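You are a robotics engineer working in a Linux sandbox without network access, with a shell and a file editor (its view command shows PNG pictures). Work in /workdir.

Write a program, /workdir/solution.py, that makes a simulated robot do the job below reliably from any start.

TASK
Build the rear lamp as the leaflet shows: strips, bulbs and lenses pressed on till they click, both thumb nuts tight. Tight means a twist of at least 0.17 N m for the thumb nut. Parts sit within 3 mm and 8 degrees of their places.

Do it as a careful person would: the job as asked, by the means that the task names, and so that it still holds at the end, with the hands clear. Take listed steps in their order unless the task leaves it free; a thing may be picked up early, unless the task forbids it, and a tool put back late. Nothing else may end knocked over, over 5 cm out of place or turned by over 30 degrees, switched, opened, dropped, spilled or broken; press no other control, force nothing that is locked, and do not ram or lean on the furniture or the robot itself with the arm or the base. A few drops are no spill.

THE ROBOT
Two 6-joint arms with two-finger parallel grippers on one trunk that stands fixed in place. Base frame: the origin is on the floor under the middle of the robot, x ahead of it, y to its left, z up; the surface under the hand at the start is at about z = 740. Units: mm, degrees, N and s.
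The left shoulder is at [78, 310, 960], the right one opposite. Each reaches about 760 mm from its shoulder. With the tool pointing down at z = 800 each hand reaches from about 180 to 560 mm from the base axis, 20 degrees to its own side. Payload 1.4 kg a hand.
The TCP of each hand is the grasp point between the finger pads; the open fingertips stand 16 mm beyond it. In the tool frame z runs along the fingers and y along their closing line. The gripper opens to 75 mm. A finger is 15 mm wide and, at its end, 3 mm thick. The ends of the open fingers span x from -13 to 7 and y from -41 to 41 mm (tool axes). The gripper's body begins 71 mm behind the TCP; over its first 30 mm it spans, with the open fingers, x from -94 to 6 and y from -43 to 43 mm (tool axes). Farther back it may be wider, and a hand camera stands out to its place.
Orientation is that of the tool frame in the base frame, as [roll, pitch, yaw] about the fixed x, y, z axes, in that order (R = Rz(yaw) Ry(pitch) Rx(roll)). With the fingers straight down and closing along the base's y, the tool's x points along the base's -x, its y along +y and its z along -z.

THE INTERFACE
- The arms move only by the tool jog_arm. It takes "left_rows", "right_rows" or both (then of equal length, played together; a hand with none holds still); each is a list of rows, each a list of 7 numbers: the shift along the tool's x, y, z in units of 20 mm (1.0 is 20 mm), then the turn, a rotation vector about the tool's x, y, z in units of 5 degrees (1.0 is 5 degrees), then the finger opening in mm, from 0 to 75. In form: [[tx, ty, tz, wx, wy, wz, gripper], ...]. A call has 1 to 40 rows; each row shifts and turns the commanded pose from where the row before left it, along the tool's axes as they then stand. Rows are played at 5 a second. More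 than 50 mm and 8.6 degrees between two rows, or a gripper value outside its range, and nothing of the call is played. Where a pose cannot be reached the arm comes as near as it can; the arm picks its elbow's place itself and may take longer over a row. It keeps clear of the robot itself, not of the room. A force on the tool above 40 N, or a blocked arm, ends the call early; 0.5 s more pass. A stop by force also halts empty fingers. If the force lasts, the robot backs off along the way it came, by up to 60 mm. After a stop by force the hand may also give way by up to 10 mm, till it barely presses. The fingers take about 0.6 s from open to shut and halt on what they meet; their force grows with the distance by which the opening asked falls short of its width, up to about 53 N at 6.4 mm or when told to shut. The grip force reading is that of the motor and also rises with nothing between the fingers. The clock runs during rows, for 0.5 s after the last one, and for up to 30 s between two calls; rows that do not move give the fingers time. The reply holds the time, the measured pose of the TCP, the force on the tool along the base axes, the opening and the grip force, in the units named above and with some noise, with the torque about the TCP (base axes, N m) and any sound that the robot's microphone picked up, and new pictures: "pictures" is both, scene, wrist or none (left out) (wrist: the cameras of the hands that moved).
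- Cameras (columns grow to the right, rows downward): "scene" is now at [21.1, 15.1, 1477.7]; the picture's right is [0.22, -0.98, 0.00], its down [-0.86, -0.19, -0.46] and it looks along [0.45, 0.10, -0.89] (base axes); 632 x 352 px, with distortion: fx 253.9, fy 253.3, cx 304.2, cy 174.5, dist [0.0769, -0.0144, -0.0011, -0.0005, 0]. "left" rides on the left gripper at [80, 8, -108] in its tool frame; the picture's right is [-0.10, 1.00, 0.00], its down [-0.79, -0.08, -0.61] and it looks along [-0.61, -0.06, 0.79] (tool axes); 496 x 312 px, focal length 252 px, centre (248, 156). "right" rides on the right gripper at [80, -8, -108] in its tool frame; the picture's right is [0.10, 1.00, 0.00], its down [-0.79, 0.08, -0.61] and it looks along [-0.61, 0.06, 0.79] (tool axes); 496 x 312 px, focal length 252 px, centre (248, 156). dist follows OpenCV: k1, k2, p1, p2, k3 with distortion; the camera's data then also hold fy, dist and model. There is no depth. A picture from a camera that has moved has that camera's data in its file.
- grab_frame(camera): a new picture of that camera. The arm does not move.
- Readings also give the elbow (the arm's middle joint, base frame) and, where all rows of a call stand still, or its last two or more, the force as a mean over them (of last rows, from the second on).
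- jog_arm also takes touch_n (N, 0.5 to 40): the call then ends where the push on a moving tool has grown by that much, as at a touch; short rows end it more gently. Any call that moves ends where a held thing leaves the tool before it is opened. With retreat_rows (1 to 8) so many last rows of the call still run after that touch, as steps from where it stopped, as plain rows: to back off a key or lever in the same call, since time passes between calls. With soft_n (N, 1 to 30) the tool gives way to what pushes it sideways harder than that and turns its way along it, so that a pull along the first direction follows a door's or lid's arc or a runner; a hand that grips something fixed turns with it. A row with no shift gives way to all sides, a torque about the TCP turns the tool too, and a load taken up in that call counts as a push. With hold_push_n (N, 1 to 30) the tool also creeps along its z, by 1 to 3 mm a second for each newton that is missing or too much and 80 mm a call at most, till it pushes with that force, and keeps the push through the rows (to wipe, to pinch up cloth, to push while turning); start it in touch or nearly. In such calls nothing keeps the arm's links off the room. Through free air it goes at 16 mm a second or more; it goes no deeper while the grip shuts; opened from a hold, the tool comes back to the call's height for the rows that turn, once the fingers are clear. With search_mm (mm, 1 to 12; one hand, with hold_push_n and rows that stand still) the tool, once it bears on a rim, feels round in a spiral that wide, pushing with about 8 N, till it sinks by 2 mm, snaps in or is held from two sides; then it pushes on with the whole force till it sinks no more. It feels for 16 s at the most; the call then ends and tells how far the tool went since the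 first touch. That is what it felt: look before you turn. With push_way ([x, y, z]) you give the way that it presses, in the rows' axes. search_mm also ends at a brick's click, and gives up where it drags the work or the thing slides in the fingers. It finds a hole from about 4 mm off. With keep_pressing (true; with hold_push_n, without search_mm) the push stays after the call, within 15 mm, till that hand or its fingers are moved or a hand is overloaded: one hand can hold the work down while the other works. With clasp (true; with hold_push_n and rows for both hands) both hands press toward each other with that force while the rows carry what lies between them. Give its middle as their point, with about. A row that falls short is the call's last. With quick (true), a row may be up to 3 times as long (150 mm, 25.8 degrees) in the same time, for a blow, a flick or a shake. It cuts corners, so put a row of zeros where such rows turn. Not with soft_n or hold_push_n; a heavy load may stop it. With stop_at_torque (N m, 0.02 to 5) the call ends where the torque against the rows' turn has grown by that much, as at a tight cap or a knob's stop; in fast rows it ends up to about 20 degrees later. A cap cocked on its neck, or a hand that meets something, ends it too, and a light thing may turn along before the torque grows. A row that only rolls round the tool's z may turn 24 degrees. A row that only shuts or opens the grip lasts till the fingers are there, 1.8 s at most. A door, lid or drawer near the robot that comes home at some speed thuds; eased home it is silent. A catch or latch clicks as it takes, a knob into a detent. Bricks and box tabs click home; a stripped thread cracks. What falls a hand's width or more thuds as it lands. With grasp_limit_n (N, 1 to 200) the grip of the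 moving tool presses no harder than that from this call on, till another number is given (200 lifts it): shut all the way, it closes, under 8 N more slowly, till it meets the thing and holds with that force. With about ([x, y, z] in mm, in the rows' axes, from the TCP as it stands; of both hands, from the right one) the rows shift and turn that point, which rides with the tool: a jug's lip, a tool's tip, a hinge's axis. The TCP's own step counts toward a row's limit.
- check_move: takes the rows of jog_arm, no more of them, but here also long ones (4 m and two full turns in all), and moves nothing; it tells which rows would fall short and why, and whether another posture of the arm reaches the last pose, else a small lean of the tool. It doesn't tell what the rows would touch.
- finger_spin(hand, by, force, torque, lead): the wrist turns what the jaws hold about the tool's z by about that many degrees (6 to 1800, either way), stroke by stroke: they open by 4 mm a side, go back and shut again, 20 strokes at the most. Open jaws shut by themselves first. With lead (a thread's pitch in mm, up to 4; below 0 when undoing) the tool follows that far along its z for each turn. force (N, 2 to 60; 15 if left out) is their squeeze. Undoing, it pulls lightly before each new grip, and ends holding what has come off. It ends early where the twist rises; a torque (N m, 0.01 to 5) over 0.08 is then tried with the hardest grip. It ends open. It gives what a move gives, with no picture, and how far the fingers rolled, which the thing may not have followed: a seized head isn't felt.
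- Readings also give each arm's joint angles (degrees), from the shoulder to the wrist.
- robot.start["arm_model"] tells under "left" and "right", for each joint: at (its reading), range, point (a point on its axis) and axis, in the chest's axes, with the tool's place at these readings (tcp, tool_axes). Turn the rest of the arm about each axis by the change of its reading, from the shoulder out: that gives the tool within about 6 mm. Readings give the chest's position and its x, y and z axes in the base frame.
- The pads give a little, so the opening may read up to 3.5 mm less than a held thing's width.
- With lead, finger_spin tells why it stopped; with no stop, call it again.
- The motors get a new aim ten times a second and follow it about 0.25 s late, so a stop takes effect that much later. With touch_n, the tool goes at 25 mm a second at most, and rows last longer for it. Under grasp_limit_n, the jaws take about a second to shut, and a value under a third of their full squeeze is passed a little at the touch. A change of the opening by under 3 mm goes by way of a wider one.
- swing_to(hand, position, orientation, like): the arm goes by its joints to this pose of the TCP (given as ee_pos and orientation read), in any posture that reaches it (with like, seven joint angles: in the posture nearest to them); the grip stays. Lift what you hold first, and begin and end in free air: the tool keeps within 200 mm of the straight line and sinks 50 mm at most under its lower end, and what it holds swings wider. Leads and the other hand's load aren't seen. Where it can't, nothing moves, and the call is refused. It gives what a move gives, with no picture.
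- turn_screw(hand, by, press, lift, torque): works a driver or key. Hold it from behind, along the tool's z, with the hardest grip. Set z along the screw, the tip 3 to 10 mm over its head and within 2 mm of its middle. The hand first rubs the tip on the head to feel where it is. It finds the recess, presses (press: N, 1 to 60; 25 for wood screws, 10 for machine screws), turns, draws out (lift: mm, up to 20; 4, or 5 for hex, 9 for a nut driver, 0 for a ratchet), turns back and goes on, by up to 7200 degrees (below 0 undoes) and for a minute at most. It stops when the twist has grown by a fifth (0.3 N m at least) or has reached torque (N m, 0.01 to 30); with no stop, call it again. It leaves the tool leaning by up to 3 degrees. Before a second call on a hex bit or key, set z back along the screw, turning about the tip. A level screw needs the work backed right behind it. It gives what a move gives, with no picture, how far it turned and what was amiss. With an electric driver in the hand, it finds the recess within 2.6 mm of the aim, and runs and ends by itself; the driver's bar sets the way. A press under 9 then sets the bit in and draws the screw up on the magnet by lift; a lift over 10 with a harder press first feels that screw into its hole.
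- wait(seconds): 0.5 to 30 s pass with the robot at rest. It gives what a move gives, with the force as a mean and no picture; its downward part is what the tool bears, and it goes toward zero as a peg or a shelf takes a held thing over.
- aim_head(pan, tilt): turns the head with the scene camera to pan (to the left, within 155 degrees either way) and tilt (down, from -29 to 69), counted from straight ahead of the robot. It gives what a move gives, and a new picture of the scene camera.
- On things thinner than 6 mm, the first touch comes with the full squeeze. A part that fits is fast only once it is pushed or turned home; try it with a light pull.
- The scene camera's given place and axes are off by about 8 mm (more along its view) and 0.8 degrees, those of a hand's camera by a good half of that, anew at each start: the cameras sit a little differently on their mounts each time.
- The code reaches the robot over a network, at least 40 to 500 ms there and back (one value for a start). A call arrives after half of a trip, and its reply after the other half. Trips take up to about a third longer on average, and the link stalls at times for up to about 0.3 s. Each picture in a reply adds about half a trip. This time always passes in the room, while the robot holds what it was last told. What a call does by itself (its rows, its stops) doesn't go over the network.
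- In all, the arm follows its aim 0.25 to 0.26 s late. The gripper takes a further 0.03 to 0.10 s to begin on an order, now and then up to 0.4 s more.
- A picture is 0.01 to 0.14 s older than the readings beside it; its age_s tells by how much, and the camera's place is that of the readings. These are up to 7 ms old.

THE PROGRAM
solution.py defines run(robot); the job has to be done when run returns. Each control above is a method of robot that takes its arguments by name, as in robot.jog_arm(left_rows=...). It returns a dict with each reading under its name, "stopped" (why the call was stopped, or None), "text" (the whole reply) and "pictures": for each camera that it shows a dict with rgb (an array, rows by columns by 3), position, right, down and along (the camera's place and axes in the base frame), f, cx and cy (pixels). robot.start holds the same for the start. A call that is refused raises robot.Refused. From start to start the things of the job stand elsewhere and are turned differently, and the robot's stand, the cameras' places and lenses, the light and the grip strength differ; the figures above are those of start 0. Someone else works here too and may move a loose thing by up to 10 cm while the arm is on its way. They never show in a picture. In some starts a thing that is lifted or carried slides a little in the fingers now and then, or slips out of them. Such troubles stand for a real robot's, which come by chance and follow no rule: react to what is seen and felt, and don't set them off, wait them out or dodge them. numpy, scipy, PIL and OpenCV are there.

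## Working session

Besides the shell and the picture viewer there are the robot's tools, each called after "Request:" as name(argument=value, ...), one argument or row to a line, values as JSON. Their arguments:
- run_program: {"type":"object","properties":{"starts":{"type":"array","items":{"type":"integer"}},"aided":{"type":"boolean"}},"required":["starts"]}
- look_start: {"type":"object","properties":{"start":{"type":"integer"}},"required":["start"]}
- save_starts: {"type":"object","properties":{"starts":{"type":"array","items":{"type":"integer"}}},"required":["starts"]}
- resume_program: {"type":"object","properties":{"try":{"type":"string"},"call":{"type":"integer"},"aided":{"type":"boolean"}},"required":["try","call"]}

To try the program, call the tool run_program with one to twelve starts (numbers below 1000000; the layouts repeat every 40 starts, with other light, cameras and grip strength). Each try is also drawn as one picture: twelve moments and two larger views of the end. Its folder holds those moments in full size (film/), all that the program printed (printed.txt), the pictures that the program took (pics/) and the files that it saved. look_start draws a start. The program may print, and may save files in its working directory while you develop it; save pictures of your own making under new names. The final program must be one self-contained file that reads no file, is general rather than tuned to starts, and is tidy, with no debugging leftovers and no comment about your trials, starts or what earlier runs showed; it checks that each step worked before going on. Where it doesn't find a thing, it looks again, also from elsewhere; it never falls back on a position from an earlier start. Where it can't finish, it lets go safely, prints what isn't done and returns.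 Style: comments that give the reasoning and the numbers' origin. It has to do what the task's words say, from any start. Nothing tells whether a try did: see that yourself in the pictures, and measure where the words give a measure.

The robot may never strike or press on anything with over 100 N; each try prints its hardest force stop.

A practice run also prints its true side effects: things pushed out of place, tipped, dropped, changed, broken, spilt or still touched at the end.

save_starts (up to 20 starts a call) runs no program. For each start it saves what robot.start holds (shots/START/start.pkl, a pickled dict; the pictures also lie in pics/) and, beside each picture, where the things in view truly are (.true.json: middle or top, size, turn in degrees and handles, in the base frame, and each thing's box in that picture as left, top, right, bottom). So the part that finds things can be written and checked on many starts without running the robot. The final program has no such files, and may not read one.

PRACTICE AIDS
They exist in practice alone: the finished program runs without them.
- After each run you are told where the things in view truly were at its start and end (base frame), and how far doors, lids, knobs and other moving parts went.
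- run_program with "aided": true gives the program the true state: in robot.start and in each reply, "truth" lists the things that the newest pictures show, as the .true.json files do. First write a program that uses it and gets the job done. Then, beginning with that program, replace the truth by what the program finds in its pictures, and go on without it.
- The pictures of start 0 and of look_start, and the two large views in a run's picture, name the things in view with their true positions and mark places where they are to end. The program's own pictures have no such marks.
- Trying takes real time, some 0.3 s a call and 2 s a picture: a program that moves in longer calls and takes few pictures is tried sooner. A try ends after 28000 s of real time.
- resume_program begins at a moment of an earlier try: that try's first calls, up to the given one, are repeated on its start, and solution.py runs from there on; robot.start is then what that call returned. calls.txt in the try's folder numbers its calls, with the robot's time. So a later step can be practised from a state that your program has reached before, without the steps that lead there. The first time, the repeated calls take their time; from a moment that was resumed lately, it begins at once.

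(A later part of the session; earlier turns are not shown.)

```bash
cd /workdir && cat src/50_world.py src/55_room.py
```

```text
def well_seen(camera, places, reach):
    """Whether places lie within reach of a camera, and more than 36 degrees below it."""
    ray = camera[:3, 3] - places
    return (norm(ray, axis=-1) < reach) & (ray[..., 2] > .6 * norm(ray, axis=-1))


def distance(thing, points, filled=False):
    """How far points are from a thing; filled counts its bores as solid."""
    solids = np.array(thing.shape.solids)
    solids[:, 7] -= 1e3 * filled
    return depth(points, np.tile(thing.pose, (len(solids), 1, 1)), solids).min(0)


def overlap(a, b):
    """Whether two things would take up the same room. A bulb may stand in the bezel or the rack."""
    if {a.kind, b.kind} == {"rack", "bulb"} and abs(a.pose[2, 3] - b.pose[2, 3]) > 3:
        return False
    for one, other in ((a, b), (b, a)):
        points = put(other.pose, np.vstack([skin(other), np.zeros(3)]))
        points[:, 2] = one.pose[2, 3] + 3
        if distance(one, points, one.kind != "bezel").min() < -2.5:
            return True
    return False


def hides(other, thing):
    """Whether one thing may hide another. A bulb stands out over the bezel that lies around it."""
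    return other is not thing.on and (other.kind, thing.kind) != ("bezel", "bulb")


class World:
    """The things on the table, and how pictures correct them."""
    STANDING = np.array([15, 15, .3, .15, .15, 6])     # a thing just found: it stands on the table

    def __init__(self):
        self.filter = Filter()
        self.things = []
        self.table = self.leaflet = self.housing = None
        self.last_seen = {}     # where a part of each sort went missing

    def add(self, kind, colour, T):
        thing = Thing(kind, colour, T)
        self.filter.add(thing, self.STANDING)
        self.things.append(thing)
        return thing

    def develop(self, view, eye):
        """Works out a new picture's colour classes."""
        view.eye = eye
        if self.table:
            patches = [put(self.table.T, grid((x, x + 100), (y, y + 100), [0]) * .97)
                       for x in range(-650, 650, 100) for y in range(-350, 350, 100)]
        else:       # most of what lies in front of the left arm is table
            patches = [grid((220, 550), (-100, 600), [TABLE])]
        bare = np.zeros_like(view.free)
        view.paint(bare, [put(inv(eye.camera(view)), patch) for patch in patches], 1, 0)
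        eye.tone = view.find_tints(bare * self.unhidden(view, None, [self.leaflet]) > 0, eye.tone)

    def unhidden(self, view, thing, others=None):
        """The pixels that neither the gripper nor another thing takes up."""
        free = view.free.copy()
        camera = inv(view.eye.camera(view))
        for other in self.things if others is None else others:
            if other and other is not thing and (not thing or hides(other, thing)):
                view.paint(free, [put(camera @ other.pose, lump) for lump in other.shape.lumps], 0, 1)
        free[:2] = free[-2:] = free[:, :2] = free[:, -2:] = 0
        return free

    def search(self, view, shape, T, radius, spacing, turns, free):
        """Where near pose T the colours fit a shape best: score, pose. Round shapes have no turns."""
        steps = np.arange(-(radius // spacing), radius // spacing + 1) * spacing
        shifts = grid(steps, steps, [0])
        shifts = shifts[norm(shifts, axis=1) <= radius]
        yaws = [None] if turns is None else [np.full(len(shifts), heading(T[:3, 0]) + turn) for turn in turns]
        scores = np.array([view.match(shape, view.eye.camera(view), T[:3, 3] + shifts, yaw, free) for yaw in yaws])
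        turns = np.array([0] if turns is None else turns)
        near = abs(turns - turns[scores.max(1).argmax()]) < 20
        turn, shift = np.nonzero((scores > scores.max() - .02) & near[:, None])     # the middle of the peak
        return scores.max(), shifted(T, shifts[shift].mean(0)) @ spin(turns[turn].mean())

    def link(self, view, thing):
        """A thing's pose in the camera's frame, the unknowns it depends on, and how it does."""
        eye = view.eye
        if thing.on is eye:
            return inv(eye.mount) @ thing.T, thing.slots, np.eye(6)
        T = thing.pose
        M = inv(eye.camera(view)) @ T
        slots = [eye.slots, thing.slots]
        A = [slopes(lambda d: gap(M, inv(eye.camera(view, d)) @ T), len(eye.slots)), np.eye(6)]
        if thing.on is self.housing:
            slots.append(self.housing.slots)
            A.append(slopes(lambda d: gap(thing.T, step(d) @ thing.T), 6))
        return M, np.concatenate(slots), np.hstack(A)

    def doubt(self, view, thing):
        """By how much a thing may lie off where a picture is expected to show it."""
        return np.sqrt(np.diag(self.filter.spread(*self.link(view, thing)[1:])))

    def measure(self, view, thing, M, prior, free, start):
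        """Fits a thing's outline: the step to it, its covariance, and the share found (0 if it can't be)."""
        x, near = np.zeros(6), prior
        if start is not None:
            x = gap(thing.pose, start)
            near = np.linalg.inv(np.linalg.inv(prior) + np.diag([.1, .1, .1, 0, 0, .2]))
        further, rest = view.sweep(thing.shape, M @ step(x), near, free)
        reaches = [*np.round(np.clip(2.5 * rest, 3, 14) * .68 ** np.arange(5)).clip(2), 2]
        x, posterior, share, count = view.fit(thing.shape, M, prior, free, reaches, start=x + further,
                                              worth=60 if thing.kind in ("housing", "bezel") else 20)
        surprise = np.sqrt(x @ np.linalg.solve(prior, x))
        trace("observe", view, thing, x, share, count, surprise)
        return x, posterior, share * (surprise < 7)

    def observe(self, view, thing, free, start=None, least=.55, moved=None):
        """Corrects the filter by a thing's outline, if at least this share of it is found.

        start is a pose near which the colours have shown it. moved is the covariance of a move
        that it may have made; that is only believed if the outline fits clearly better so.
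        """
        M, slots, A = self.link(view, thing)
        prior = self.filter.spread(slots, A) + np.diag(np.square([.1, .1, .1, .05, .05, .05]))
        x, posterior, share = self.measure(view, thing, M, prior, free, start)
        if moved is not None and share < .85:
            other = self.measure(view, thing, M, prior + moved, free, start)
            if other[2] > max(share + .15, least):
                (x, posterior, share), prior = other, prior + moved
                self.filter.loosen(thing.slots, moved)
        if share >= least:
            self.filter.update(slots, A, prior, x, posterior)
        return share >= least

    def recognise(self, view, kind, colour, T, radius, swing, free, strict=1.):
        """Looks for a part near pose T by its colours, then by its outline.

        Returns the pose if both fit well enough, else None, and the colours' share of enough.
        """
        shape, (tints, edges) = SHAPES[kind, colour], EVIDENT[kind, colour][1:]
        turns = None if kind in ROUND else np.arange(-swing, swing + 1, 1.5)
        score, T = self.search(view, shape, T, radius, 1.5, turns, free)
        if score < strict * tints:
            return None, score / tints
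        M, prior = inv(view.eye.camera(view)) @ T, np.diag(np.square([3, 3, 2, .3, .3, 2]))
        x, _, share, _ = view.fit(shape, M, prior, free, (4, 3, 2, 2), start=view.sweep(shape, M, prior, free)[0])
        trace("recognise", kind, colour, T[:2, 3], score, share)
        return T @ step(x) if share > strict * edges else None, score / tints

    def shown(self, view, shape, T, free):
        """The share of a shape that a picture shows, from near enough and steeply enough above."""
        camera = view.eye.camera(view)
        at = view.pixels(put(inv(camera) @ T, np.vstack([points for points, _ in shape.probes])))
        return (view.sample(free, at) > 0).mean() * well_seen(camera, T[:3, 3], view.eye.RANGE)

    def verify(self, view, thing):
        """Checks that a loose thing is where it was; one that is plainly gone is forgotten."""
        free = self.unhidden(view, thing)
        shown = self.shown(view, thing.shape, thing.T, free)
        if shown < .3:
            return False
        doubt = self.doubt(view, thing)
        T, score = self.recognise(view, thing.kind, thing.colour, thing.T, min(3 * doubt[:2].max() + 3, 30),
                                  1.5 * round(min(2 * doubt[5], 9)), free, .85)
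        found = T is not None and self.observe(view, thing, free, T, least=.4)
        if found:
            thing.belief = min(thing.belief + 1, 4)
        elif shown > .6 or score < .4:
            thing.belief -= 4 if score < .6 and thing.kind != "rack" else .5    # the rack is table-coloured
        if thing.belief <= 0:
            trace("forget", str(thing), thing.T[:2, 3], shown, score)
            self.lose(thing)
        return found

    def lose(self, thing):
        self.things.remove(thing)
        self.last_seen[thing.kind, thing.colour] = (*thing.pose[:2, 3], TABLE)

    def loose(self):
        return [thing for thing in self.things if (thing.kind, thing.colour) in EVIDENT and not thing.on]

    def count(self, kind, colour):
        return sum((thing.kind, thing.colour) == (kind, colour) for thing in self.things)

    def discover(self, view, kind, colour):
        """Finds more parts of one sort. Each takes the place of smaller ones, as they may be bits of it."""
        shape, camera, sorts = SHAPES[kind, colour], view.eye.camera(view), list(EVIDENT)
        smaller = [thing for thing in self.loose() if sorts.index((thing.kind, thing.colour)) > sorts.index((kind, colour))]
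        free = self.unhidden(view, None, [thing for thing in self.things if thing not in smaller
                                          and (thing.kind, kind) != ("bezel", "bulb")])
        spacing = 3 if kind in ROUND else 6
        places = put(self.table.T, grid(*(np.arange(-half, half, spacing) for half in TABLE_HALF), [0]))
        places = places[well_seen(camera, places, view.eye.RANGE)]
        # Only where a few of a shape's own points show the right colours is the whole of it tried.
        points, weights = shape.probes[0]
        tint = free * sum(weight * view.tints[name] for name, weight in weights.items())
        tint = cv2.dilate(tint, np.ones((9, 9))) if kind == "cup" else tint
        places = places[view.sample(tint, view.pixels(put(inv(camera), places + points[:, 2].mean() * UP))) > .3]
        for rack in self.things:
            if (rack.kind, kind) == ("rack", "bulb"):
                places[:, 2] += 6 * (distance(rack, places + 3 * UP) < 0)
        yaws = [0] if kind in ROUND else np.arange(0, 180, 10 if kind == "strip" else 5)
        scores = np.array([view.match(shape, camera, places, None if kind in ROUND else np.full(len(places), yaw), free)
                           for yaw in yaws]) if len(places) else np.zeros((1, 0))
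        best = scores.max(0)
        while best.max(initial=0) > .8 * EVIDENT[kind, colour][1]:
            guess = Thing(kind, colour, pose(places[best.argmax()], (0, 0, yaws[scores[:, best.argmax()].argmax()])))
            best[distance(guess, places + 3 * UP, True) < (9 if kind in ROUND else 30)] = 0
            if self.shown(view, shape, guess.T, free) < .65:
                continue
            guess.T = self.recognise(view, kind, colour, guess.T, 6, 7.5, free)[0]
            if guess.T is None:
                continue
            in_the_way = [thing for thing in self.things if thing is not self.table and overlap(thing, guess)]
            if all(thing in smaller for thing in in_the_way):
                self.things = [thing for thing in self.things if thing not in in_the_way]
                thing = self.add(kind, colour, pose((*guess.T[:2, 3], round((guess.T[2, 3] - TABLE) / 6) * 6 + TABLE),
                                                    (0, 0, heading(guess.T[:3, 0]))))
                thing.belief = 1
                self.observe(view, thing, free, least=.4)
                trace("discover", str(thing), thing.T[:3, 3], [str(t) for t in in_the_way])

    def locate(self, view):
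        """Takes in the housing; if it isn't where it was, it is sought within 11 cm."""
        housing = self.housing
        free = self.unhidden(view, housing)
        if self.observe(view, housing, free):
            return True
        free = self.unhidden(view, housing, [thing for thing in self.things if thing.on is not housing])
        if self.shown(view, housing.shape, housing.T, free) < .25:
            return False
        score, T = self.search(view, housing.shape, housing.T, 110, 6, range(-30, 31, 5), free)
        score, T = self.search(view, housing.shape, T, 8, 2, range(-4, 5), free)
        before, housing.T = housing.T, T
        M, prior = self.link(view, housing)[0], np.diag(np.square([4, 4, 2, .3, .3, 2]))
        free = self.unhidden(view, housing)
        x, _, share, count = view.fit(housing.shape, M, prior, free, (5, 3, 2, 2), 60,
                                      start=view.sweep(housing.shape, M, prior, free)[0])
        trace("relocate", score, share, count, gap(before, T @ step(x)))
        if score < .5 or share < .75 or count < 40:
            housing.T = before
            return False
        housing.T = pose((*(T @ step(x))[:2, 3], before[2, 3]), (0, 0, heading((T @ step(x))[:3, 0])))
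        self.filter.loosen(housing.slots, np.diag(np.square([4, 4, 0, 0, 0, 2])))
        return self.observe(view, housing, free)

    def scan(self, view, thorough=False):
        """Takes in all that a picture shows of the housing and the loose things; returns those seen."""
        self.locate(view)
        seen = [thing for thing in sorted(self.loose(), key=lambda thing: -thing.belief) if self.verify(view, thing)]
        for (kind, colour), (number, _, _) in EVIDENT.items():
            if thorough or self.count(kind, colour) < number:
                self.discover(view, kind, colour)
        return seen


# ---------------------------------------------------------------- keeping clear

def depth(points, frames, solids):
    """Distance from each point to each solid, which stands in its own frame: (solid, point)."""
    local = (points - frames[:, None, :3, 3]) @ frames[:, :3, :3] - solids[:, None, :3]
    out = abs(local) - solids[:, None, 3:6]
    flat = norm(np.maximum(out[..., :2], 0), axis=2) + np.minimum(out[..., :2].max(2), 0)
    side = np.maximum(flat - solids[:, 6:7], solids[:, 7:8] - flat)
    return np.hypot(np.maximum(side, 0), np.maximum(out[..., 2], 0)) + np.minimum(np.maximum(side, out[..., 2]), 0)


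def balls(points, radius):
    return np.c_[points, np.full(len(points), radius)]


def gripper_balls(opening):
    """Balls that cover the fingers, the gripper's body, the wrist and the camera (tool frame)."""
    finger = []
    for z, far, thickness in ((16, -4.4, 2.6), (9, -10.6, 3.8), (1.5, -17.3, 5.1), (-12, -29.6, 7.4),
                              (-25, -41.5, 13), (-40, -52, 19)):
        finger += [(x, opening / 2 + y, z) for x in (6.5, 0, far / 2) for y in (0, thickness)]
        finger.append((far, opening / 2 + 1, z))
    side = np.vstack([balls(finger, 0), balls(grid((-48, -27, -6), [opening / 2 + 13], [-64]), 16),
                      balls(grid((-78, -44, -10), (12, 36), [-87]), 20)])
    return np.vstack([side, side * (1, -1, 1, 1), balls([(-44, 0, -120), (-44, 0, -160)], 40),
                      balls([(25, 0, -104), (55, 0, -112)], 16), balls(grid([87], (-18, 0, 18), [-118]), 12),
                      balls(grid([70], (-12, 12), [-124]), 18)])


def link_balls(frames):
    """Balls that cover forearm and upper arm."""
    shoulder_joint, elbow, wrist, centre = (f[:3, 3] for f in frames[:4])
    return balls([centre, *np.linspace(wrist, elbow, 6), *np.linspace(elbow, shoulder_joint, 6)[1:3]], 52)


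def skin(thing):
    """Points on a thing's outside, in its own frame."""
    return np.vstack([circle(radius, z + h * side, 8, (x, y)) if radius else
                      grid(x + a * np.linspace(-1, 1, 5), (y - b, y + b), [z + h * side])
                      for x, y, z, a, b, h, radius, _ in thing.shape.solids for side in (-1, 1)])


class Room:
    """The obstacles for one arm, as things stand."""

    def __init__(self, world, arm, but=(), alone=False):
        self.arm = arm
        placed = [(thing.pose, s) for thing in sorted(world.things, key=lambda t: t is not world.table)
                  if thing.on is not arm and thing not in but for s in thing.shape.solids]
        placed.append((np.eye(4), solid(PLATE[:, 2].min() - 12, PLATE[:, 2].max(), PLATE.max(0)[:2])))
        placed.append((np.eye(4), solid(TABLE + 60, PLATE[:, 2].max(), (110, 300))))    # what bears the plate
        placed.append((np.eye(4), solid(TABLE, 1500, radius=60)))       # the head's mast
        for x, y, z, r in arm.other.balls(arm.other.aim(arm.other.home) if alone else arm.other.q):
            if r > 20:
                placed.append((np.eye(4), solid(z - r, z + r, radius=r + 10, at=(x, y))))
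        self.frames, self.solids = (np.array(column) for column in zip(*placed))
        self.foot = np.eye(4)[None], np.array([solid(TABLE, 1010, radius=62, at=shoulder(arm.sign)[:2])])

    def clearance(self, q, opening=None, empty=False):
        """The least distance from the arm at these joint readings, with its load, to anything."""
        body = self.arm.balls(q, opening, empty)
        hand = body[9:]
        return min((depth(body[:, :3], self.frames, self.solids) - body[:, 3]).min(),
                   (depth(hand[:, :3], *self.foot) - hand[:, 3]).min())

    def lifted(self, T, height, pull):
        """Joint readings for a pose raised to a height, and drawn in by pull or as far as need be."""
        inwards = along(heading(shoulder(self.arm.sign) - T[:3, 3]))
        return self.arm.aim(self.arm.near(shifted(T, inwards * pull + UP * max(height - T[2, 3], 0))))

    def route(self, goal, opening, margin=18):
        """Joint readings that lead to the goal: straight if that is clear, else over the top."""
        arm, best = self.arm, (-np.inf, None)
        start = arm.q
        margin = min(margin, *(self.clearance(q, opening) - 2 for q in (start, goal)))
        detours = [None] + [(h, pull) for pull in (0, 70, -70, 160) for h in (830, 860, 900, 950, 1020, 1100)]
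        for detour in detours:
            vias = [self.lifted(arm.true(q), *detour) for q in (start, goal)] if detour else []
            stops = [start, *vias, goal]
            path = [q for a, b in zip(stops, stops[1:]) for q in between(arm.sign, a, b, 15, 5)]
            least = np.inf
            for q in path:
                least = min(least, self.clearance(q, opening))
                if least < best[0]:
                    break
            if least >= margin:
                return stops[1:]
            best = max(best, (least, stops[1:]), key=lambda b: b[0])
        if best[0] < min(margin, 4):
            raise Trouble("no clear way for the arm")
        return best[1]
```

```bash
cd /workdir && cat src/60_arm.py src/65_planning.py
```

```text
# ---------------------------------------------------------------- the arms

class Trouble(Exception):
    """A step didn't work out."""


def between(sign, a, b, mm, degrees):
    """Joint angles from a (left out) to b, so that the tool moves by no more than this each time."""
    count = 1
    while True:
        path = np.linspace(a, b, count + 1)
        poses = [forward(sign, q) for q in path]
        steps = np.array([gap(A, B) for A, B in zip(poses, poses[1:])])
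        over = max(norm(steps[:, :3], axis=1).max() / mm, norm(steps[:, 3:], axis=1).max() / degrees)
        if over <= 1:
            return list(path[1:])
        count = max(count + 1, int(count * over))


class Link:
    """The robot and its latest reply."""

    def __init__(self, robot):
        self.robot, self.reply = robot, robot.start
        self.clicks = self.pops = 0

    def call(self, name, **arguments):
        try:
            self.reply = getattr(self.robot, name)(**arguments)
        except self.robot.Refused as refusal:
            raise Trouble(f"the robot refused a call: {refusal}") from refusal
        self.clicks += self.reply["text"].count("snap")
        self.pops += self.reply["text"].count("pop")
        return self.reply


class Arm(Hand):
    """Moves one arm. Poses are true ones; joint angles are as they read."""

    def __init__(self, name, link, world):
        super().__init__(name)
        self.link, self.world = link, world
        self.other = self.held = None
        self.home = self.polar(85, 220, 980) if self.sign > 0 else self.polar(0, 260, 1190, 0, 60)
        self.asked = 75.            # the opening last asked for
        self.sent = self.last_look = self.q     # sent: the joint readings last commanded
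        world.filter.add(self, self.SIGMAS)

    def reading(self, what):
        return self.link.reply[f"{self.name}_{what}"]

    @property
    def q(self):
        roll, pitch, yaw = self.reading("orientation")
        return joints(self.sign, pose(self.reading("ee_pos"),
                                      rot((0, 0, yaw)) @ rot((0, pitch, 0)) @ rot((roll, 0, 0))))

    @property
    def pose(self):
        return self.true(self.q)

    @property
    def opening(self):
        return self.reading("opening")

    @property
    def push(self):
        """How hard the tool bears down; to be read after rows that stand still."""
        return self.link.reply.get(f"{self.name}_mean force", self.reading("force"))[2]

    def polar(self, azimuth, radius, z, turn=0, tilt=0):
        """A tool pose given from the arm's foot."""
        return tool_pose((*(shoulder(self.sign) + radius * along(azimuth))[:2], z), azimuth + turn, tilt)

    def near(self, T):
        """A pose, drawn in towards the arm's foot or pushed out as far as is needed to reach it."""
        inwards = along(heading(shoulder(self.sign) - T[:3, 3]))
        for by in sorted(range(-200, 200, 4), key=abs):
            if self.slack(shifted(T, by * inwards)) > 1:
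                return shifted(T, by * inwards)
        return T

    def balls(self, q, opening=None, empty=False):
        """Balls that cover the arm and what it holds."""
        hand = gripper_balls(self.opening if opening is None else opening)
        if self.held and not empty:
            hand = np.vstack([hand, balls(put(self.held.T, skin(self.held)), 0)])
        T = self.true(q)
        hand[:, :3] = put(T, hand[:, :3])
        return np.vstack([link_balls(chain(self.sign, joints(self.sign, T))), hand])

    def play(self, path, opening=None, still=0, look=False, touching=False, **how):
        """Moves through joint readings, a row each. Returns whether nothing cut that short."""
        self.asked = self.asked if opening is None else float(np.clip(opening, 0, 75))
        stops = [self.sent, *path]
        poses = [forward(self.sign, q) for q in stops]
        steps = [gap(A, B) for A, B in zip(poses, poses[1:])] + [np.zeros(6)] * max(still, look)
        rows = [[*map(float, x / (20, 20, 20, 5, 5, 5)), self.asked] for x in steps]
        for first in range(0, len(rows), 40):
            shown = {"pictures": "wrist"} if look and first + 40 >= len(rows) else {}
            reply = self.link.call("jog_arm", **{f"{self.name}_rows": rows[first:first + 40]}, **shown, **how)
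            cut_short = reply["stopped"] or "out of reach" in reply["text"]
            if cut_short:
                self.sent = self.q
            if self.held and not self.asked:
                self.check_grip(cut_short)
            if cut_short:
                return False
        self.sent = stops[-1]
        if path and not touching:
            # Rows are relative, and the command can't be read. In free air the tool rests
            # within about 1 mm of it, so the readings keep its estimate from drifting.
            off = norm(gap(poses[-1], forward(self.sign, self.q))[:3])
            self.sent = self.sent + (self.q - self.sent) * np.clip(off / 3 - .3, .3, .9)
        return True

    def check_grip(self, wait):
        """Notices a part that has slipped out: the fingers have shut further."""
        if wait:
            self.link.call("wait", seconds=.6)
        if self.opening < KINDS[self.held.kind].width - 6:
            part, self.sent = self.held, self.q
            self.world.lose(part)
            self.held = None
            raise Trouble(f"the {part} slipped out of the fingers")

    def line(self, T, opening=None, mm=20, degrees=6, **how):
        """Moves the tool straight to a pose."""
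        start = self.true(self.sent)
        x = gap(start, T)
        count = int(max(norm(x[:3]) / mm, norm(x[3:]) / degrees)) + 1
        return self.play([self.aim(start @ step(x * (i + 1) / count)) for i in range(count)], opening, **how)

    def travel(self, T, opening=None, look=False):
        """Moves to a pose through free air."""
        wide = self.opening if self.held or opening is None else max(opening, self.opening)
        stops = [self.sent, *Room(self.world, self).route(self.aim(T), wide)]
        mm = 30 if self.held else 45
        path = [q for a, b in zip(stops, stops[1:]) for q in between(self.sign, a, b, mm, 8)]
        if not self.play(path, opening, look=look):
            raise Trouble(f"the {self.name} arm was stopped on its way")

    def view(self):
        """The picture of the latest reply, or a new one."""
        if self.name not in self.link.reply["pictures"]:
            self.play([], look=True)
        view = View(self.link.reply["pictures"][self.name])
        view.joints, view.opening = self.q, self.opening
        fingers = finger_shape(view.opening, self.mount[:3, 3])
        view.inner = np.pad(view.free[2:-2, 2:-2], 2)   # the fingers hide nothing that lies between them
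        view.paint(view.free, [put(inv(self.mount), lump) for lump in fingers.lumps], 0, 2)
        view.paint(view.inner, [put(inv(self.mount), fingers.lumps[-1])], 0, 2)
        other = [PLATE, *arm_lumps(self.other.sign, self.other.q)]
        view.paint(view.free, [put(inv(self.camera(view)), lump) for lump in other], 0, 4)
        # The play of a joint is new once it has moved by a few degrees.
        keep = .95 * np.exp(-abs(view.joints - self.last_look) / 4)
        self.world.filter.fade(self.slots[15:], self.PLAY, keep)
        self.error[15:] *= keep
        self.last_look = view.joints
        self.world.develop(view, self)
        return view


# ---------------------------------------------------------------- how to hold a part

PINCH = pose((0, 0, 10))        # the spot between the pads that holds a part: 6 mm from their tips
NIP = pose((3, 0, 14))          # the farthest spot that still holds a part which lies on the table


class Kind:
    """How a kind of part is handled.

    It is width wide at the points where it is pinched with squeeze, and top high; the
    fingertips stay above foot. On its way to its seat it is free of everything while it is
    more than clear above it, and it has found its way in once it is lower than caught. There
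    it is pushed with up to firm, which is about twice what it takes to make it click.
    """

    def __init__(self, width, points, top, foot, squeeze, clear, caught, firm=6, clicks=False, tilt=0):
        self.width, self.points, self.top, self.foot, self.squeeze = width, points, top, foot, squeeze
        self.clear, self.caught, self.firm, self.clicks, self.tilt = clear, caught, firm, clicks, tilt
        self.open = min(width + 14, 75)
        self.wide = 75 if width == 24 else self.open

    def hold(self, point, turn, tilt):
        """The tool's pose in the part's frame."""
        T = tool_pose(point, turn, tilt) @ inv(PINCH)
        return raised(T, max(self.foot - put(T, FINGER[2:5])[:, 2].min(), 0))

    def nip(self, short, turn, tilt):
        """A hold at full stretch, short of the part's middle, and as low as the hand's camera allows."""
        T = tool_pose((*(-short * along(turn))[:2], 0), turn, tilt) @ inv(NIP)
        body = gripper_balls(0)
        T = raised(T, 2.5 - (put(T, body[:, :3])[:, 2] - body[:, 3]).min())
        return raised(T, max(self.top - 14 - (T @ NIP)[2, 3], 0))

    def straddle(self, hold):
        """How far the fingers have to draw back till they are clear of the part."""
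        return min((self.top + 4 - put(hold, (0, 0, 16))[2]) / max(-hold[2, 2], .1), self.width / 2 + 16)


KINDS = {"strip": Kind(24, [(0, 0, 11.5)], 14, 8, 50, clear=4.5, caught=2.5, firm=9, clicks=True),
         "cup": Kind(43, [(0, 0, 10.5)], 15, 3, 30, clear=9.6, caught=4),
         # From a slanting grip the hand's camera sees the bulb's blade.
         "bulb": Kind(17.3, [(0, 0, 25.5)], 34, 17, 40, clear=10, caught=4, firm=12, clicks=True, tilt=30),
         "lens": Kind(52, [(0, 0, 27)], 40, 6, 45, clear=17, caught=6, firm=26, clicks=True),
         "bezel": Kind(64, [(-37, 0, 8.5), (37, 0, 8.5)], 9, 2.5, 50, clear=37, caught=4, firm=8),
         "nut": Kind(22.5, [(0, 0, 11.5)], 15, 5, 25, clear=8, caught=3, firm=5)}


def backed(T, by):
    """A tool pose drawn back along the fingers."""
    return T @ pose((0, 0, -by))


def alike(part, T):
    """The poses in which a part looks and fits as it does at T."""
    if part.round:
        return [T @ spin(turn) for turn in range(0, 360, 15)]
    return [T, T @ spin(180)]


def stretch(points, arm):
    """How far points lie from the middle of an arm's reach."""
    return abs(norm((points - shoulder(arm.sign))[..., :2], axis=-1) - 350)


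class Planner:
    """Chooses arm and grip for a part, and a spot to regrip it at if one grip won't do."""

    def __init__(self, world, arms, part, but=()):
        self.world, self.arms, self.part, self.kind = world, arms, part, KINDS[part.kind]
        self.rooms = {arm: Room(world, arm, [part, *but], alone=True) for arm in arms}
        self.seatings = {}
        room = self.rooms[arms[0]]
        self.around = room.frames[1:], room.solids[1:]      # all but the table top

    def effort(self, arm, T, hold, opening, rise, margin=1):
        """How awkward it is to hold the part at T, to raise it, and to draw the fingers back.

        It is inf if that can't be done.
        """
        tool = T @ hold
        poses = [tool, backed(tool, self.kind.straddle(hold)), raised(tool, rise)]
        slack = least = np.inf
        for T in poses:
            slack = min(slack, arm.slack(T))
            if slack < 1.5 + margin:
                return np.inf
        for T in [*poses, arm.near(backed(tool, 50))]:
            least = min(least, self.rooms[arm].clearance(arm.aim(T), opening, empty=True))
            if least < margin:
                return np.inf
        return abs(arm.aim(tool)[5]) / 90 + 8 / slack + 1 / np.clip(least, .5, 4)

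    def grips(self):
        """The tool's possible poses in the part's frame."""
        kind = self.kind
        turns = {"strip": (0, 180), "bezel": (-36, -18, 0, 18, 36, 144, 162, 180, 198, 216)}.get(
            self.part.kind, range(0, 360, 15))
        return [kind.hold(point, turn, tilt) for tilt in ((20, 30, 40, 47) if kind.tilt else (0, 10, 20, 30, 40, 47))
                for point in kind.points for turn in turns]

    def distrust(self, arm, hold):
        """A grip counts as worse the more it slants, and the more it is like one that has failed."""
        return abs(180 - lean(hold) - self.kind.tilt) / 20 + sum(
            1 + 3 * (norm(gap(hold, failed)[3:]) < 25) for name, failed in self.part.failures if name == arm.name)

    def holds(self, T):
        """Ways to take the part where it lies at T: (effort, arm, hold), the best first."""
        ways = [(self.effort(arm, T, hold, self.kind.open, 5) + self.distrust(arm, hold), arm, hold)
                for hold in self.grips() for arm in self.arms]
        return sorted((way for way in ways if way[0] < np.inf), key=lambda way: way[0])

    def placing(self, arm, hold, poses, rise, margin=1):
        """Of several poses, the one that the part is best brought to in this grip: effort, pose."""
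        return min(((self.effort(arm, T, hold, self.kind.width + 8, rise, margin), T) for T in poses),
                   key=lambda way: way[0], default=(np.inf, None))

    def seating(self, arm, hold, seat):
        """The effort of bringing the part to its seat in a grip."""
        # For a round part the turn of the grip makes no difference.
        key = arm, round(lean(hold)) if self.part.round else hold.tobytes()
        if key not in self.seatings:
            effort = self.placing(arm, hold, alike(self.part, seat), self.kind.clear + 5)[0]
            self.seatings[key] = effort + abs(180 - lean(hold) - self.kind.tilt) / 20
        return self.seatings[key]

    def direct(self, T, seat):
        """The best grip that takes the part from T to its seat: (effort, arm, hold).

        None if there is none, or only one so awkward at the seat that it is better to regrip.
        """
        easiest = min(self.seating(arm, hold, seat) for hold in self.grips() for arm in self.arms)
        ways = [(effort + self.seating(arm, hold, seat), arm, hold) for effort, arm, hold in self.holds(T)
                if self.seating(arm, hold, seat) < easiest + 1.7]
        return min(ways, key=lambda way: way[0], default=None)

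    def leeway(self, T, brink=-15):
        """How far the part, lying at T, is from other things, and from a line brink beyond the table's edge."""
        outline = put(T, skin(self.part))
        edge = (TABLE_HALF - abs(put(inv(self.world.table.T), outline)[:, :2])).min()
        return min(depth(outline, *self.around).min(), edge + brink)

    def spots(self, seat):
        """Free poses on the table, place by place; first where both the part and its seat are handy."""
        places = grid(range(240, 660, 25), range(-400, 750, 25), [TABLE])
        free = depth(places + 3 * UP, *self.around).min(0) - self.kind.width / 2
        here = self.part.pose
        giver, taker = (min(self.arms, key=lambda arm: stretch(T[:3, 3], arm)) for T in (here, seat))
        cost = (np.maximum(stretch(places, giver), stretch(places, taker)) - 2 * np.minimum(free, 45)
                + .1 * norm(places - here[:3, 3], axis=1))
        for place in places[free > 14][cost[free > 14].argsort()]:
            poses = [pose(place, (0, 0, turn)) for turn in range(0, 360, 15)]
            yield [T for T in poses if self.leeway(T) > 10]

    def relay(self, ways, seat, suits):
        """A grip out of ways, and a pose on the table that it leads to and that suits."""
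        tries = 40
        for poses, _ in zip(self.spots(seat), range(80)):
            for _, arm, hold in ways[:4]:
                efforts = [self.effort(arm, T, hold, self.kind.width + 8, 20) for T in poses]
                for i in np.argsort(efforts)[:1 if self.part.round else 4]:
                    if efforts[i] < np.inf and (tries := tries - 1) > 0 and suits(poses[i]):
                        return arm, hold, poses[i]
        raise Trouble(f"no place found to set the {self.part} down")

    def slides(self, arm):
        """Grips that are only good for sliding the part: doubt, hold, and the part's pose once they shut.

        A round part is nipped at full stretch. The bezel is taken by any ring, from any side.
        A strip is taken askew; the jaws turn it square to themselves.
        """
        kind, T = self.kind, self.part.pose
        if self.part.kind in ROUND:
            outwards = heading(T[:3, 3] - shoulder(arm.sign)) - heading(T[:3, 0])
            for share, aside, tilt in grid((-.05, .05, .12, .19), (0, -10, 10, -25, 25), range(42, 68, 2)):
                hold = kind.nip(share * kind.width, outwards + aside, tilt)
                if (hold @ NIP)[2, 3] < kind.top - 2.5 - .1 * kind.top * (kind.top > 20):
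                    yield 15 * share + (hold @ NIP)[2, 3] / kind.top, hold, T
            return
        strip = self.part.kind == "strip"
        for u, skew, tilt in grid((0, -20, 20) if strip else (-37, 37, -111, 111),
                                  (0, -20, 20, -40, 40) + (-56, 56) * strip, (0, 10, 20, 30, 40, 47, 52)):
            turned = pose((u, 0, 0), (0, 0, skew)) @ pose((-u, 0, 0))
            for turn in (0, 180):
                hold = turned @ kind.hold((u, 0, kind.points[0][2]), turn, tilt)
                fingers = put(T @ hold, gripper_balls(75)[:, :3])
                if distance(self.part, fingers).min() > 2.5:
                    yield abs(u) / 100 + abs(skew) / 40 + tilt / 40, hold, T @ turned if strip else T

    def drag(self):
        """A way to slide the part to where it can be picked up: arm, hold, the pose in it, the goal. Or None."""
        T, kind = self.part.pose, self.kind
        ways = [(doubt + self.effort(arm, T, hold, kind.wide, 3, .5) + self.distrust(arm, hold) / 3, arm, hold, gripped)
                for arm in self.arms for doubt, hold, gripped in self.slides(arm)]
        shifts = [far * along(way) for far in (10, 30, 60, 90, 130) for way in range(0, 360, 20)]
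        tries = 25
        for effort, arm, hold, gripped in sorted(ways, key=lambda way: way[0])[:12]:
            if effort == np.inf or min(self.leeway(T @ step(gap(T, gripped) * i / 4), 20) for i in range(5)) < 0:
                continue
            held = inv(gripped) @ T @ hold
            for shift in sorted(shifts, key=lambda shift: stretch(T[:3, 3] + shift, arm) + .4 * norm(shift)):
                path = [shifted(gripped, shift * share) for share in np.linspace(1, 0, int(norm(shift) / 12) + 2)[:-1]]
                if (all(self.leeway(P, 0) > min(6, self.leeway(gripped, 0) - 1) for P in path)
                        and all(self.effort(arm, P, held, kind.width + 8, 3, .5) < np.inf for P in path)
                        and (tries := tries - 1) > 0 and len(self.holds(path[0])) > self.part.round):
                    return arm, hold, gripped, path[0]
        return None
```

```bash
cd /workdir && cat src/70_handling.py src/72_nuts.py
```

```text
# ---------------------------------------------------------------- handling parts

FLEX = .15      # mm by which a newton bends the arm without showing in its readings


def seen_from(T, frame, sigmas):
    """The covariance of a pose T that errs by these amounts along and about the axes of frame."""
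    A = slopes(lambda d: gap(T, frame @ step(d) @ inv(frame) @ T), 6)
    return A @ np.diag(np.square(sigmas)) @ A.T


class Handling:
    def rest(self, thing, on, T, covariance):
        thing.on, thing.T = on, T
        self.world.filter.fade(thing.slots, np.zeros(6))
        self.world.filter.loosen(thing.slots, covariance)

    def look(self, arm, part):
        """Takes in a picture: the housing, which tells where the hand is, then the part. Returns if it showed."""
        view, world = arm.view(), self.world
        world.locate(view)
        if part.on is not arm:
            return world.observe(view, part, world.unhidden(view, part), least=.45,
                                 moved=np.diag(np.square([4, 4, 5, 6, 6, 4])))
        sliding = seen_from(part.T, PINCH, [1, .1, 1, .2, 2.5, 1])      # all that the pads leave free
        world.filter.loosen(part.slots, .3 ** 2 * sliding)
        return world.observe(view, part, view.inner, least=.45, moved=4 ** 2 * sliding)

    def take_turn(self, arm):
        if norm(arm.other.q - arm.other.aim(arm.other.home)) > 10:
            arm.other.travel(arm.other.home)

    def watch(self, arm, part, hold, opening):
        """Looks at a part on the way to it: someone may have moved it, or put something beside it."""
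        world, view, before = self.world, arm.view(), part.pose
        seen = part in world.scan(view)
        if part in world.things and not seen:   # from low down only its outline can be judged
            seen = world.observe(view, part, world.unhidden(view, part), least=.45)
        if part not in world.things or apart(before, part.pose) > 15:
            raise Trouble(f"the {part} isn't where it was")
        if Planner(world, [arm], part).effort(arm, part.pose, hold, opening, 3, -1) == np.inf:
            raise Trouble(f"the fingers have no room at the {part}")
        return seen

    def grasp(self, arm, part, hold, opening, squeeze):
        """Shuts the fingers on a part; hold is the tool's pose in the part's frame."""
        kind, tool = KINDS[part.kind], part.pose @ hold
        part.failures.append((arm.name, hold))      # till it has worked
        self.take_turn(arm)
        looks = [backed(hold, 60), backed(hold, kind.straddle(hold) + 4)]
        if lean(hold) < 148:    # from a slanting hand the camera doesn't look down
            above = tool_pose(tool[:3, 3] + 140 * UP - 50 * along(heading(tool[:3, 2])), heading(tool[:3, 2]), 15)
            looks.insert(0, inv(part.pose) @ above)
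        seen = []
        for T in looks:
            (arm.line if T is looks[-1] else arm.travel)(arm.near(part.pose @ T), opening, look=True)
            seen.append(self.watch(arm, part, hold, opening))
        if not any(seen[-2:]):
            part.belief -= 1
            raise Trouble(f"the {part} doesn't show clearly")
        arm.line(part.pose @ hold, mm=8, still=2)
        trace("at grip", gap(part.pose @ hold, arm.pose))
        if norm(gap(part.pose @ hold, arm.pose)[:3]) > 4:
            raise Trouble(f"the fingers don't get to the {part}")
        arm.play([], 0, still=2, grasp_limit_n=squeeze)
        if abs(arm.opening - kind.width + 1) > 4.5:
            self.world.filter.loosen(part.slots, np.diag([25, 25, 0, 0, 0, 25]))
            raise Trouble(f"the fingers missed the {part}")
        part.failures.pop()

    def carry(self, arm, part, T, hold):
        """Counts a part, which lay at T as the jaws shut, as being in the hand."""
        T = inv(arm.pose) @ T
        T[1, 3] -= put(T @ hold, PINCH[:3, 3])[1]       # the jaws centre it
        arm.held = part
        self.rest(part, arm, T, seen_from(T, PINCH, [1.5, .3, 1.8, .3, 1, 2]))

    def pick(self, arm, part, hold):
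        kind = KINDS[part.kind]
        self.grasp(arm, part, hold, kind.open, kind.squeeze)
        self.carry(arm, part, part.pose, hold)
        tool = raised(arm.pose, 13)     # straight up first: a bulb may stand in the rack
        arm.line(arm.near(tool), mm=7)
        arm.line(arm.near(backed(raised(tool, 10), 12)), mm=12)

    def drag(self, arm, part, hold, gripped, goal):
        """Slides a part along the table, barely lifted. The jaws turn it to the pose gripped as they shut."""
        kind, start = KINDS[part.kind], part.pose
        self.grasp(arm, part, hold, kind.wide, min(kind.squeeze, 25))
        self.carry(arm, part, part.pose @ inv(start) @ gripped, inv(gripped) @ start @ hold)
        goal = shifted(part.pose, (goal - gripped)[:3, 3] * (1, 1, 0))
        arm.line(raised(part.pose, 2) @ inv(part.T))
        arm.line(raised(goal, 2) @ inv(part.T), mm=8, still=2)
        self.land(arm, goal, 2, 5)

    def let_go(self, arm, on, T, sigmas):
        """Opens the fingers a little, so that they brush nothing, and draws them back."""
        part = arm.held
        kind, tool = KINDS[part.kind], arm.pose
        straddle = kind.straddle(inv(part.T))
        arm.play([], kind.width + 8, still=3)
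        arm.held = None
        self.rest(part, on, T, np.diag(np.square(sigmas)))
        arm.line(backed(tool, straddle), mm=10)
        arm.line(arm.near(backed(tool, 50)), look=True)
        return self.look(arm, part)

    def height(self, arm, T):
        """How high the held part is above pose T."""
        return arm.held.pose[2, 3] - T[2, 3] + FLEX * arm.push

    def lower(self, arm, T, height, caught, firm):
        """Lowers the held part towards pose T from this height above it, feeling its way.

        The arm is a spring of about 2 N/mm, so short steps keep the push small. It ends at
        a click, or at a push of firm; of 5 N only, while the part is higher than caught.
        """
        part, clicks, lead = arm.held, self.link.clicks, np.zeros(3)
        while True:
            height -= 4
            if height > caught - 4:     # friction leaves the tool a little beside its command
                lead[:2] = np.clip(lead[:2] + .5 * (T - part.pose)[:2, 3], -2, 2)
            arm.line(shifted(T, lead + height * UP) @ inv(part.T), mm=2.1, still=3, touching=True)
            trace("lower", height, gap(T, part.pose), arm.push)
            limit = firm if self.height(arm, T) < caught else 5
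            if self.link.clicks > clicks or arm.push > limit or height < -8 - firm / 1.5:
                return

    def ease(self, arm):
        """Takes the push off, where the tool is."""
        arm.play([arm.aim(raised(arm.pose, .3))], still=1, touching=True)

    def land(self, arm, T, height, doubt):
        """Stands the held part on the table at T, from this height above it, and lets go."""
        part = arm.held
        self.lower(arm, T, height, 4, 3)
        self.ease(arm)
        here = pose((*part.pose[:2, 3], T[2, 3]), (0, 0, heading(part.pose[:3, 0])))
        part.shape = SHAPES[part.kind, part.colour]
        self.let_go(arm, None, here, [doubt, doubt, .3, .15, .15, 1.5 * doubt])

    def set_down(self, arm, T):
        part = arm.held
        arm.travel(raised(T, 20) @ inv(part.T), look=True)
        self.look(arm, part)
        arm.line(raised(T, 3) @ inv(part.T), mm=8, still=3)
        self.land(arm, T, 3, 2)

    def find_blade(self, arm):
        """Holds a bulb over the dark housing, and finds which way its blade points."""
        world, bulb = self.world, arm.held
        spot = world.housing.T @ pose((0, FRAMES[0][1] + 6, DECK + 14))
        spots = [spot @ pose((u, 0, z), (0, 0, turn)) for u, z in ((0, 0), (-100, 14), (100, 14)) for turn in range(0, 360, 15)]
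        planner = Planner(world, [arm], bulb)
        T = min(spots, key=lambda T: planner.effort(arm, T, inv(bulb.T), 25, 0) + apart(T, spot) / 50)
        arm.travel(T @ inv(bulb.T), look=True)
        view = arm.view()
        world.locate(view)
        bulb.shape, bulb.round = SHAPES["bladed", bulb.colour], False
        world.filter.loosen(bulb.slots, np.diag([0, 0, 0, 0, 0, 25]))
        M, slots, A = world.link(view, bulb)
        prior = world.filter.spread(slots, A)
        fits = {turn: view.fit(bulb.shape, M @ spin(turn), prior, view.inner, (3, 2, 2), least=3)
                for turn in range(0, 180, 10)}
        turn = max(fits, key=lambda turn: fits[turn][2])
        trace("blade", turn, np.array([f[2] for f in fits.values()]), fits[turn][0])
        bulb.T = bulb.T @ spin(turn + fits[turn][0][5])
        world.filter.turn(bulb.slots, spin(turn))
        return world.observe(view, bulb, view.inner)

    def feel(self, arm, push):
        """Has the hand feel round for the way in, and push on."""
        if arm.play([], still=3, touching=True, hold_push_n=push, search_mm=4,
                    push_way=(-arm.pose[2, :3]).tolist()):
            arm.sent = arm.aim(raised(arm.pose, -arm.push / 2))     # the command is left below the tool

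    def regrip(self, arm, higher):
        part, T = arm.held, arm.held.pose
        self.ease(arm)
        arm.play([], KINDS[part.kind].width + 6, still=2, touching=True)
        arm.line(raised(arm.pose, higher), touching=True)
        arm.play([], 0, still=2, touching=True)
        part.T = inv(arm.pose) @ T

    def press(self, arm, T):
        """Puts the held part into its seat at T, from just above it. Returns whether it is in."""
        part, clicks = arm.held, self.link.clicks
        kind = KINDS[part.kind]

        def done():
            return self.link.clicks > clicks if kind.clicks else self.height(arm, T) < kind.caught

        self.lower(arm, T, kind.clear + 2, kind.caught, kind.firm)
        if not done():
            self.feel(arm, kind.firm)
            trace("felt", gap(T, part.pose), arm.push, done())
        if not done() and part.kind == "strip" and put(inv(T) @ arm.pose, (0, 0, 16))[2] + FLEX * arm.push < 7.5:
            self.regrip(arm, 3.5)       # the fingertips may stand on the frame
            self.lower(arm, T, part.pose[2, 3] - T[2, 3], 9, kind.firm)
        return done()

    def insert(self, arm, seat):
        """Brings the held part to its seat, given in the housing's frame, and lets go of it."""
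        part, housing = arm.held, self.world.housing
        kind = KINDS[part.kind]
        arm.travel(arm.near(raised(housing.T @ seat, max(kind.clear, 20) + 22) @ inv(part.T)), look=True)
        self.look(arm, part)
        for twist in (0, 0, 5, -5, 10, -10) if part.kind == "bulb" else (0, 0, 0, 0):
            arm.line(raised(housing.T @ seat @ spin(twist), kind.clear + 5) @ inv(part.T), mm=10, look=True)
            self.look(arm, part)
            compare(self, part, seat)
            target = housing.T @ seat @ spin(twist)
            arm.line(raised(target, kind.clear + 2) @ inv(part.T), still=3)
            done = self.press(arm, target)
            self.ease(arm)
            # Pushing may shift the housing, and the part in the fingers.
            self.world.filter.loosen(housing.slots, np.diag(np.square([.5, .5, 0, 0, 0, .15])))
            if done:
                self.let_go(arm, housing, seat, [.5, .5, .3, .3, .3, 1])
                trace("seated", gap(seat, part.T))
                return
            self.world.filter.loosen(part.slots, seen_from(part.T, PINCH, [1, .1, 1.5, .2, 3, 1]))
            arm.line(raised(arm.pose, kind.clear + 5 - self.height(arm, target)), mm=6, touching=True)
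        part.failures.append((arm.name, inv(part.T)))
        raise Trouble(f"the {part} doesn't go in")

    def uncover(self, part):
        """Gets a part that no grip can lift within reach: by sliding it, or by clearing away what is in the way."""
        world = self.world
        way = Planner(world, self.arms, part).drag()
        if way:
            trace("plan", str(part), way[0].name, "drag", 180 - lean(way[1]), part.pose[:3, 3], way[3][:3, 3])
            return self.drag(way[0], part, *way[1:])
        others = [thing for thing in world.loose() if thing is not part and thing.kind in KINDS]
        others = sorted(others, key=lambda thing: distance(thing, part.pose[None, :3, 3])[0])[:5]
        for count in range(1, len(others) + 1):
            planner = Planner(world, self.arms, part, others[:count])
            if planner.holds(part.pose) or planner.drag():
                other = others[count - 1]
                planner = Planner(world, self.arms, other)
                arm, hold, T = planner.relay(planner.holds(other.pose), world.housing.T,
                                             lambda T: apart(T, part.pose) > 200)
                trace("plan", str(other), arm.name, "aside", other.pose[:3, 3], T[:3, 3])
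                self.pick(arm, other, hold)
                return self.set_down(arm, T)
        raise Trouble(f"the {part} is out of the hands' reach")

    def bring(self, part, seat):
        """Gets a part into a hand that can take it to its seat; returns the arm and the seat's best turn."""
        world = self.world
        for _ in range(7):
            planner, goal = Planner(world, self.arms, part), world.housing.T @ seat
            ways = planner.holds(part.pose)
            if not ways:
                self.uncover(part)
                continue
            way = planner.direct(part.pose, goal)
            arm, hold = way[1:] if way else planner.relay(ways, goal, lambda T: planner.direct(T, goal))[:2]
            trace("plan", str(part), arm.name, "direct" if way else "relay", 180 - lean(hold), part.pose[:3, 3])
            self.pick(arm, part, hold)
            if way and part.kind == "bulb":
                self.find_blade(arm)
            planner = Planner(world, self.arms, part)
            effort, T = planner.placing(arm, inv(part.T), alike(part, goal), planner.kind.clear + 5, -1)
            if effort < np.inf and (way or part.kind != "bulb"):
                return arm, inv(world.housing.T) @ T
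            self.set_down(arm, planner.relay([(0, arm, inv(part.T))], goal, lambda T: planner.direct(T, goal))[2])
        raise Trouble(f"no grip on the {part} suits its seat")


# ---------------------------------------------------------------- tightening
# A nut runs down freely for about six turns; then its twist grows by 0.01 N m a degree.

TWIST = .25     # N m: safely over the 0.17 asked for, and about what the housing stands without sliding


class Tightening:
    def stroke(self, nut, seat):
        """The arm and the holds, 8 degrees apart, of the longest clockwise stroke on a nut."""
        kind, planner = KINDS["nut"], Planner(self.world, self.arms, nut)
        best = 0, None, []
        for arm in self.arms:
            for tilt in (0, 10, 20, 30, 40):
                holds = [kind.hold(kind.points[0], turn, tilt) for turn in range(360, 0, -8)]
                free = [planner.effort(arm, self.world.housing.T @ seat, hold, kind.width + 8, 0) < np.inf
                        for hold in holds]
                for first in np.flatnonzero(free):
                    length = (2 * free)[first:].index(False)
                    if length - tilt / 5 > best[0]:
                        best = length - tilt / 5, arm, (2 * holds)[first:first + length]
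        if len(best[2]) < 6:
            raise Trouble("no hand has room to turn the nut")
        return best[1:]

    def twist(self, arm):
        """The torque against a clockwise turn; single readings scatter by 0.025 N m."""
        readings = [arm.reading("wrist_torque")[2]]
        return np.mean(readings + [self.link.call("wait", seconds=.5)[f"{arm.name}_wrist_torque"][2]])

    def run_down(self, arm, nut, seat, holds):
        """Turns a nut till it resists. Returns the torque that the arm reads while the nut runs freely."""
        kind, idle = KINDS["nut"], [.04]
        path = [arm.aim(self.world.housing.T @ seat @ hold) for hold in holds]
        for _ in range(9 * 45 // len(path)):
            arm.play([], 0, still=2, grasp_limit_n=15)      # a light grip slips before the thread suffers
            if abs(arm.opening - kind.width) > 4:
                raise Trouble("the fingers missed the nut on its stud")
            free = arm.play(path[1:], touching=True, stop_at_torque=.08)
            idle += [arm.reading("wrist_torque")[2]] * free
            arm.play([], kind.width + 8, still=2, touching=True)
            arm.play(path[np.argmin([abs(q[5] - arm.q[5]) for q in path])::-1])
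            if not free:
                return np.median(idle)
        raise Trouble("the nut turns without end")

    def pull_up(self, arm, seat, holds, idle):
        """Turns a nut on in small steps. Returns whether it has reached the twist."""
        path = [arm.aim(self.world.housing.T @ seat @ hold) for hold in holds[:10]]
        arm.play([], 0, still=2, grasp_limit_n=45)
        twists = [0]
        for q in (q for a, b in zip(path, path[1:]) for q in np.linspace(a, b, 4)[1:]):
            arm.play([q], still=2, touching=True)
            twists.append(self.twist(arm) - idle)
            trace("twist", twists[-1])
            if min(twists[-2:]) > TWIST - .05 and sum(twists[-2:]) > 2 * TWIST:
                break
        self.ease(arm)
        arm.play([], KINDS["nut"].width + 8, still=3, touching=True)
        return sum(twists[-2:]) > 2 * TWIST

    def tighten(self, nut, seat, fully):
        """Screws down a nut that sits on its stud, till it resists or fully; seat is where it is to end."""
        kind, housing = KINDS["nut"], self.world.housing
        arm, holds = self.stroke(nut, seat)
        trace("stroke", arm.name, len(holds), 180 - lean(holds[0]))
        self.take_turn(arm)
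        for _ in range(4):
            arm.travel(arm.near(backed(housing.T @ seat @ holds[0], 40)), kind.width + 8, look=True)
            self.look(arm, nut)
            arm.line(housing.T @ seat @ holds[0], mm=8, still=2)
            try:
                if nut not in self.idle:
                    self.idle[nut] = self.run_down(arm, nut, seat, holds)
                    trace("run down", self.idle[nut])
                tight = not fully or self.pull_up(arm, seat, holds, self.idle[nut])
            finally:
                arm.play([], kind.width + 8, still=2, touching=True)
                arm.line(arm.near(backed(arm.pose, 45)), mm=10, look=True)
            # The twist may have turned the housing a little.
            self.world.filter.loosen(housing.slots, np.diag(np.square([2, 3, 0, 0, 0, 1])))
            self.rest(nut, housing, seat, np.diag(np.square([.5, .5, 3, .3, .3, 1])))
            self.look(arm, nut)
            trace("nut", tight, gap(seat, nut.T))
            if tight:
                return
        raise Trouble("the nut doesn't get tight")
```

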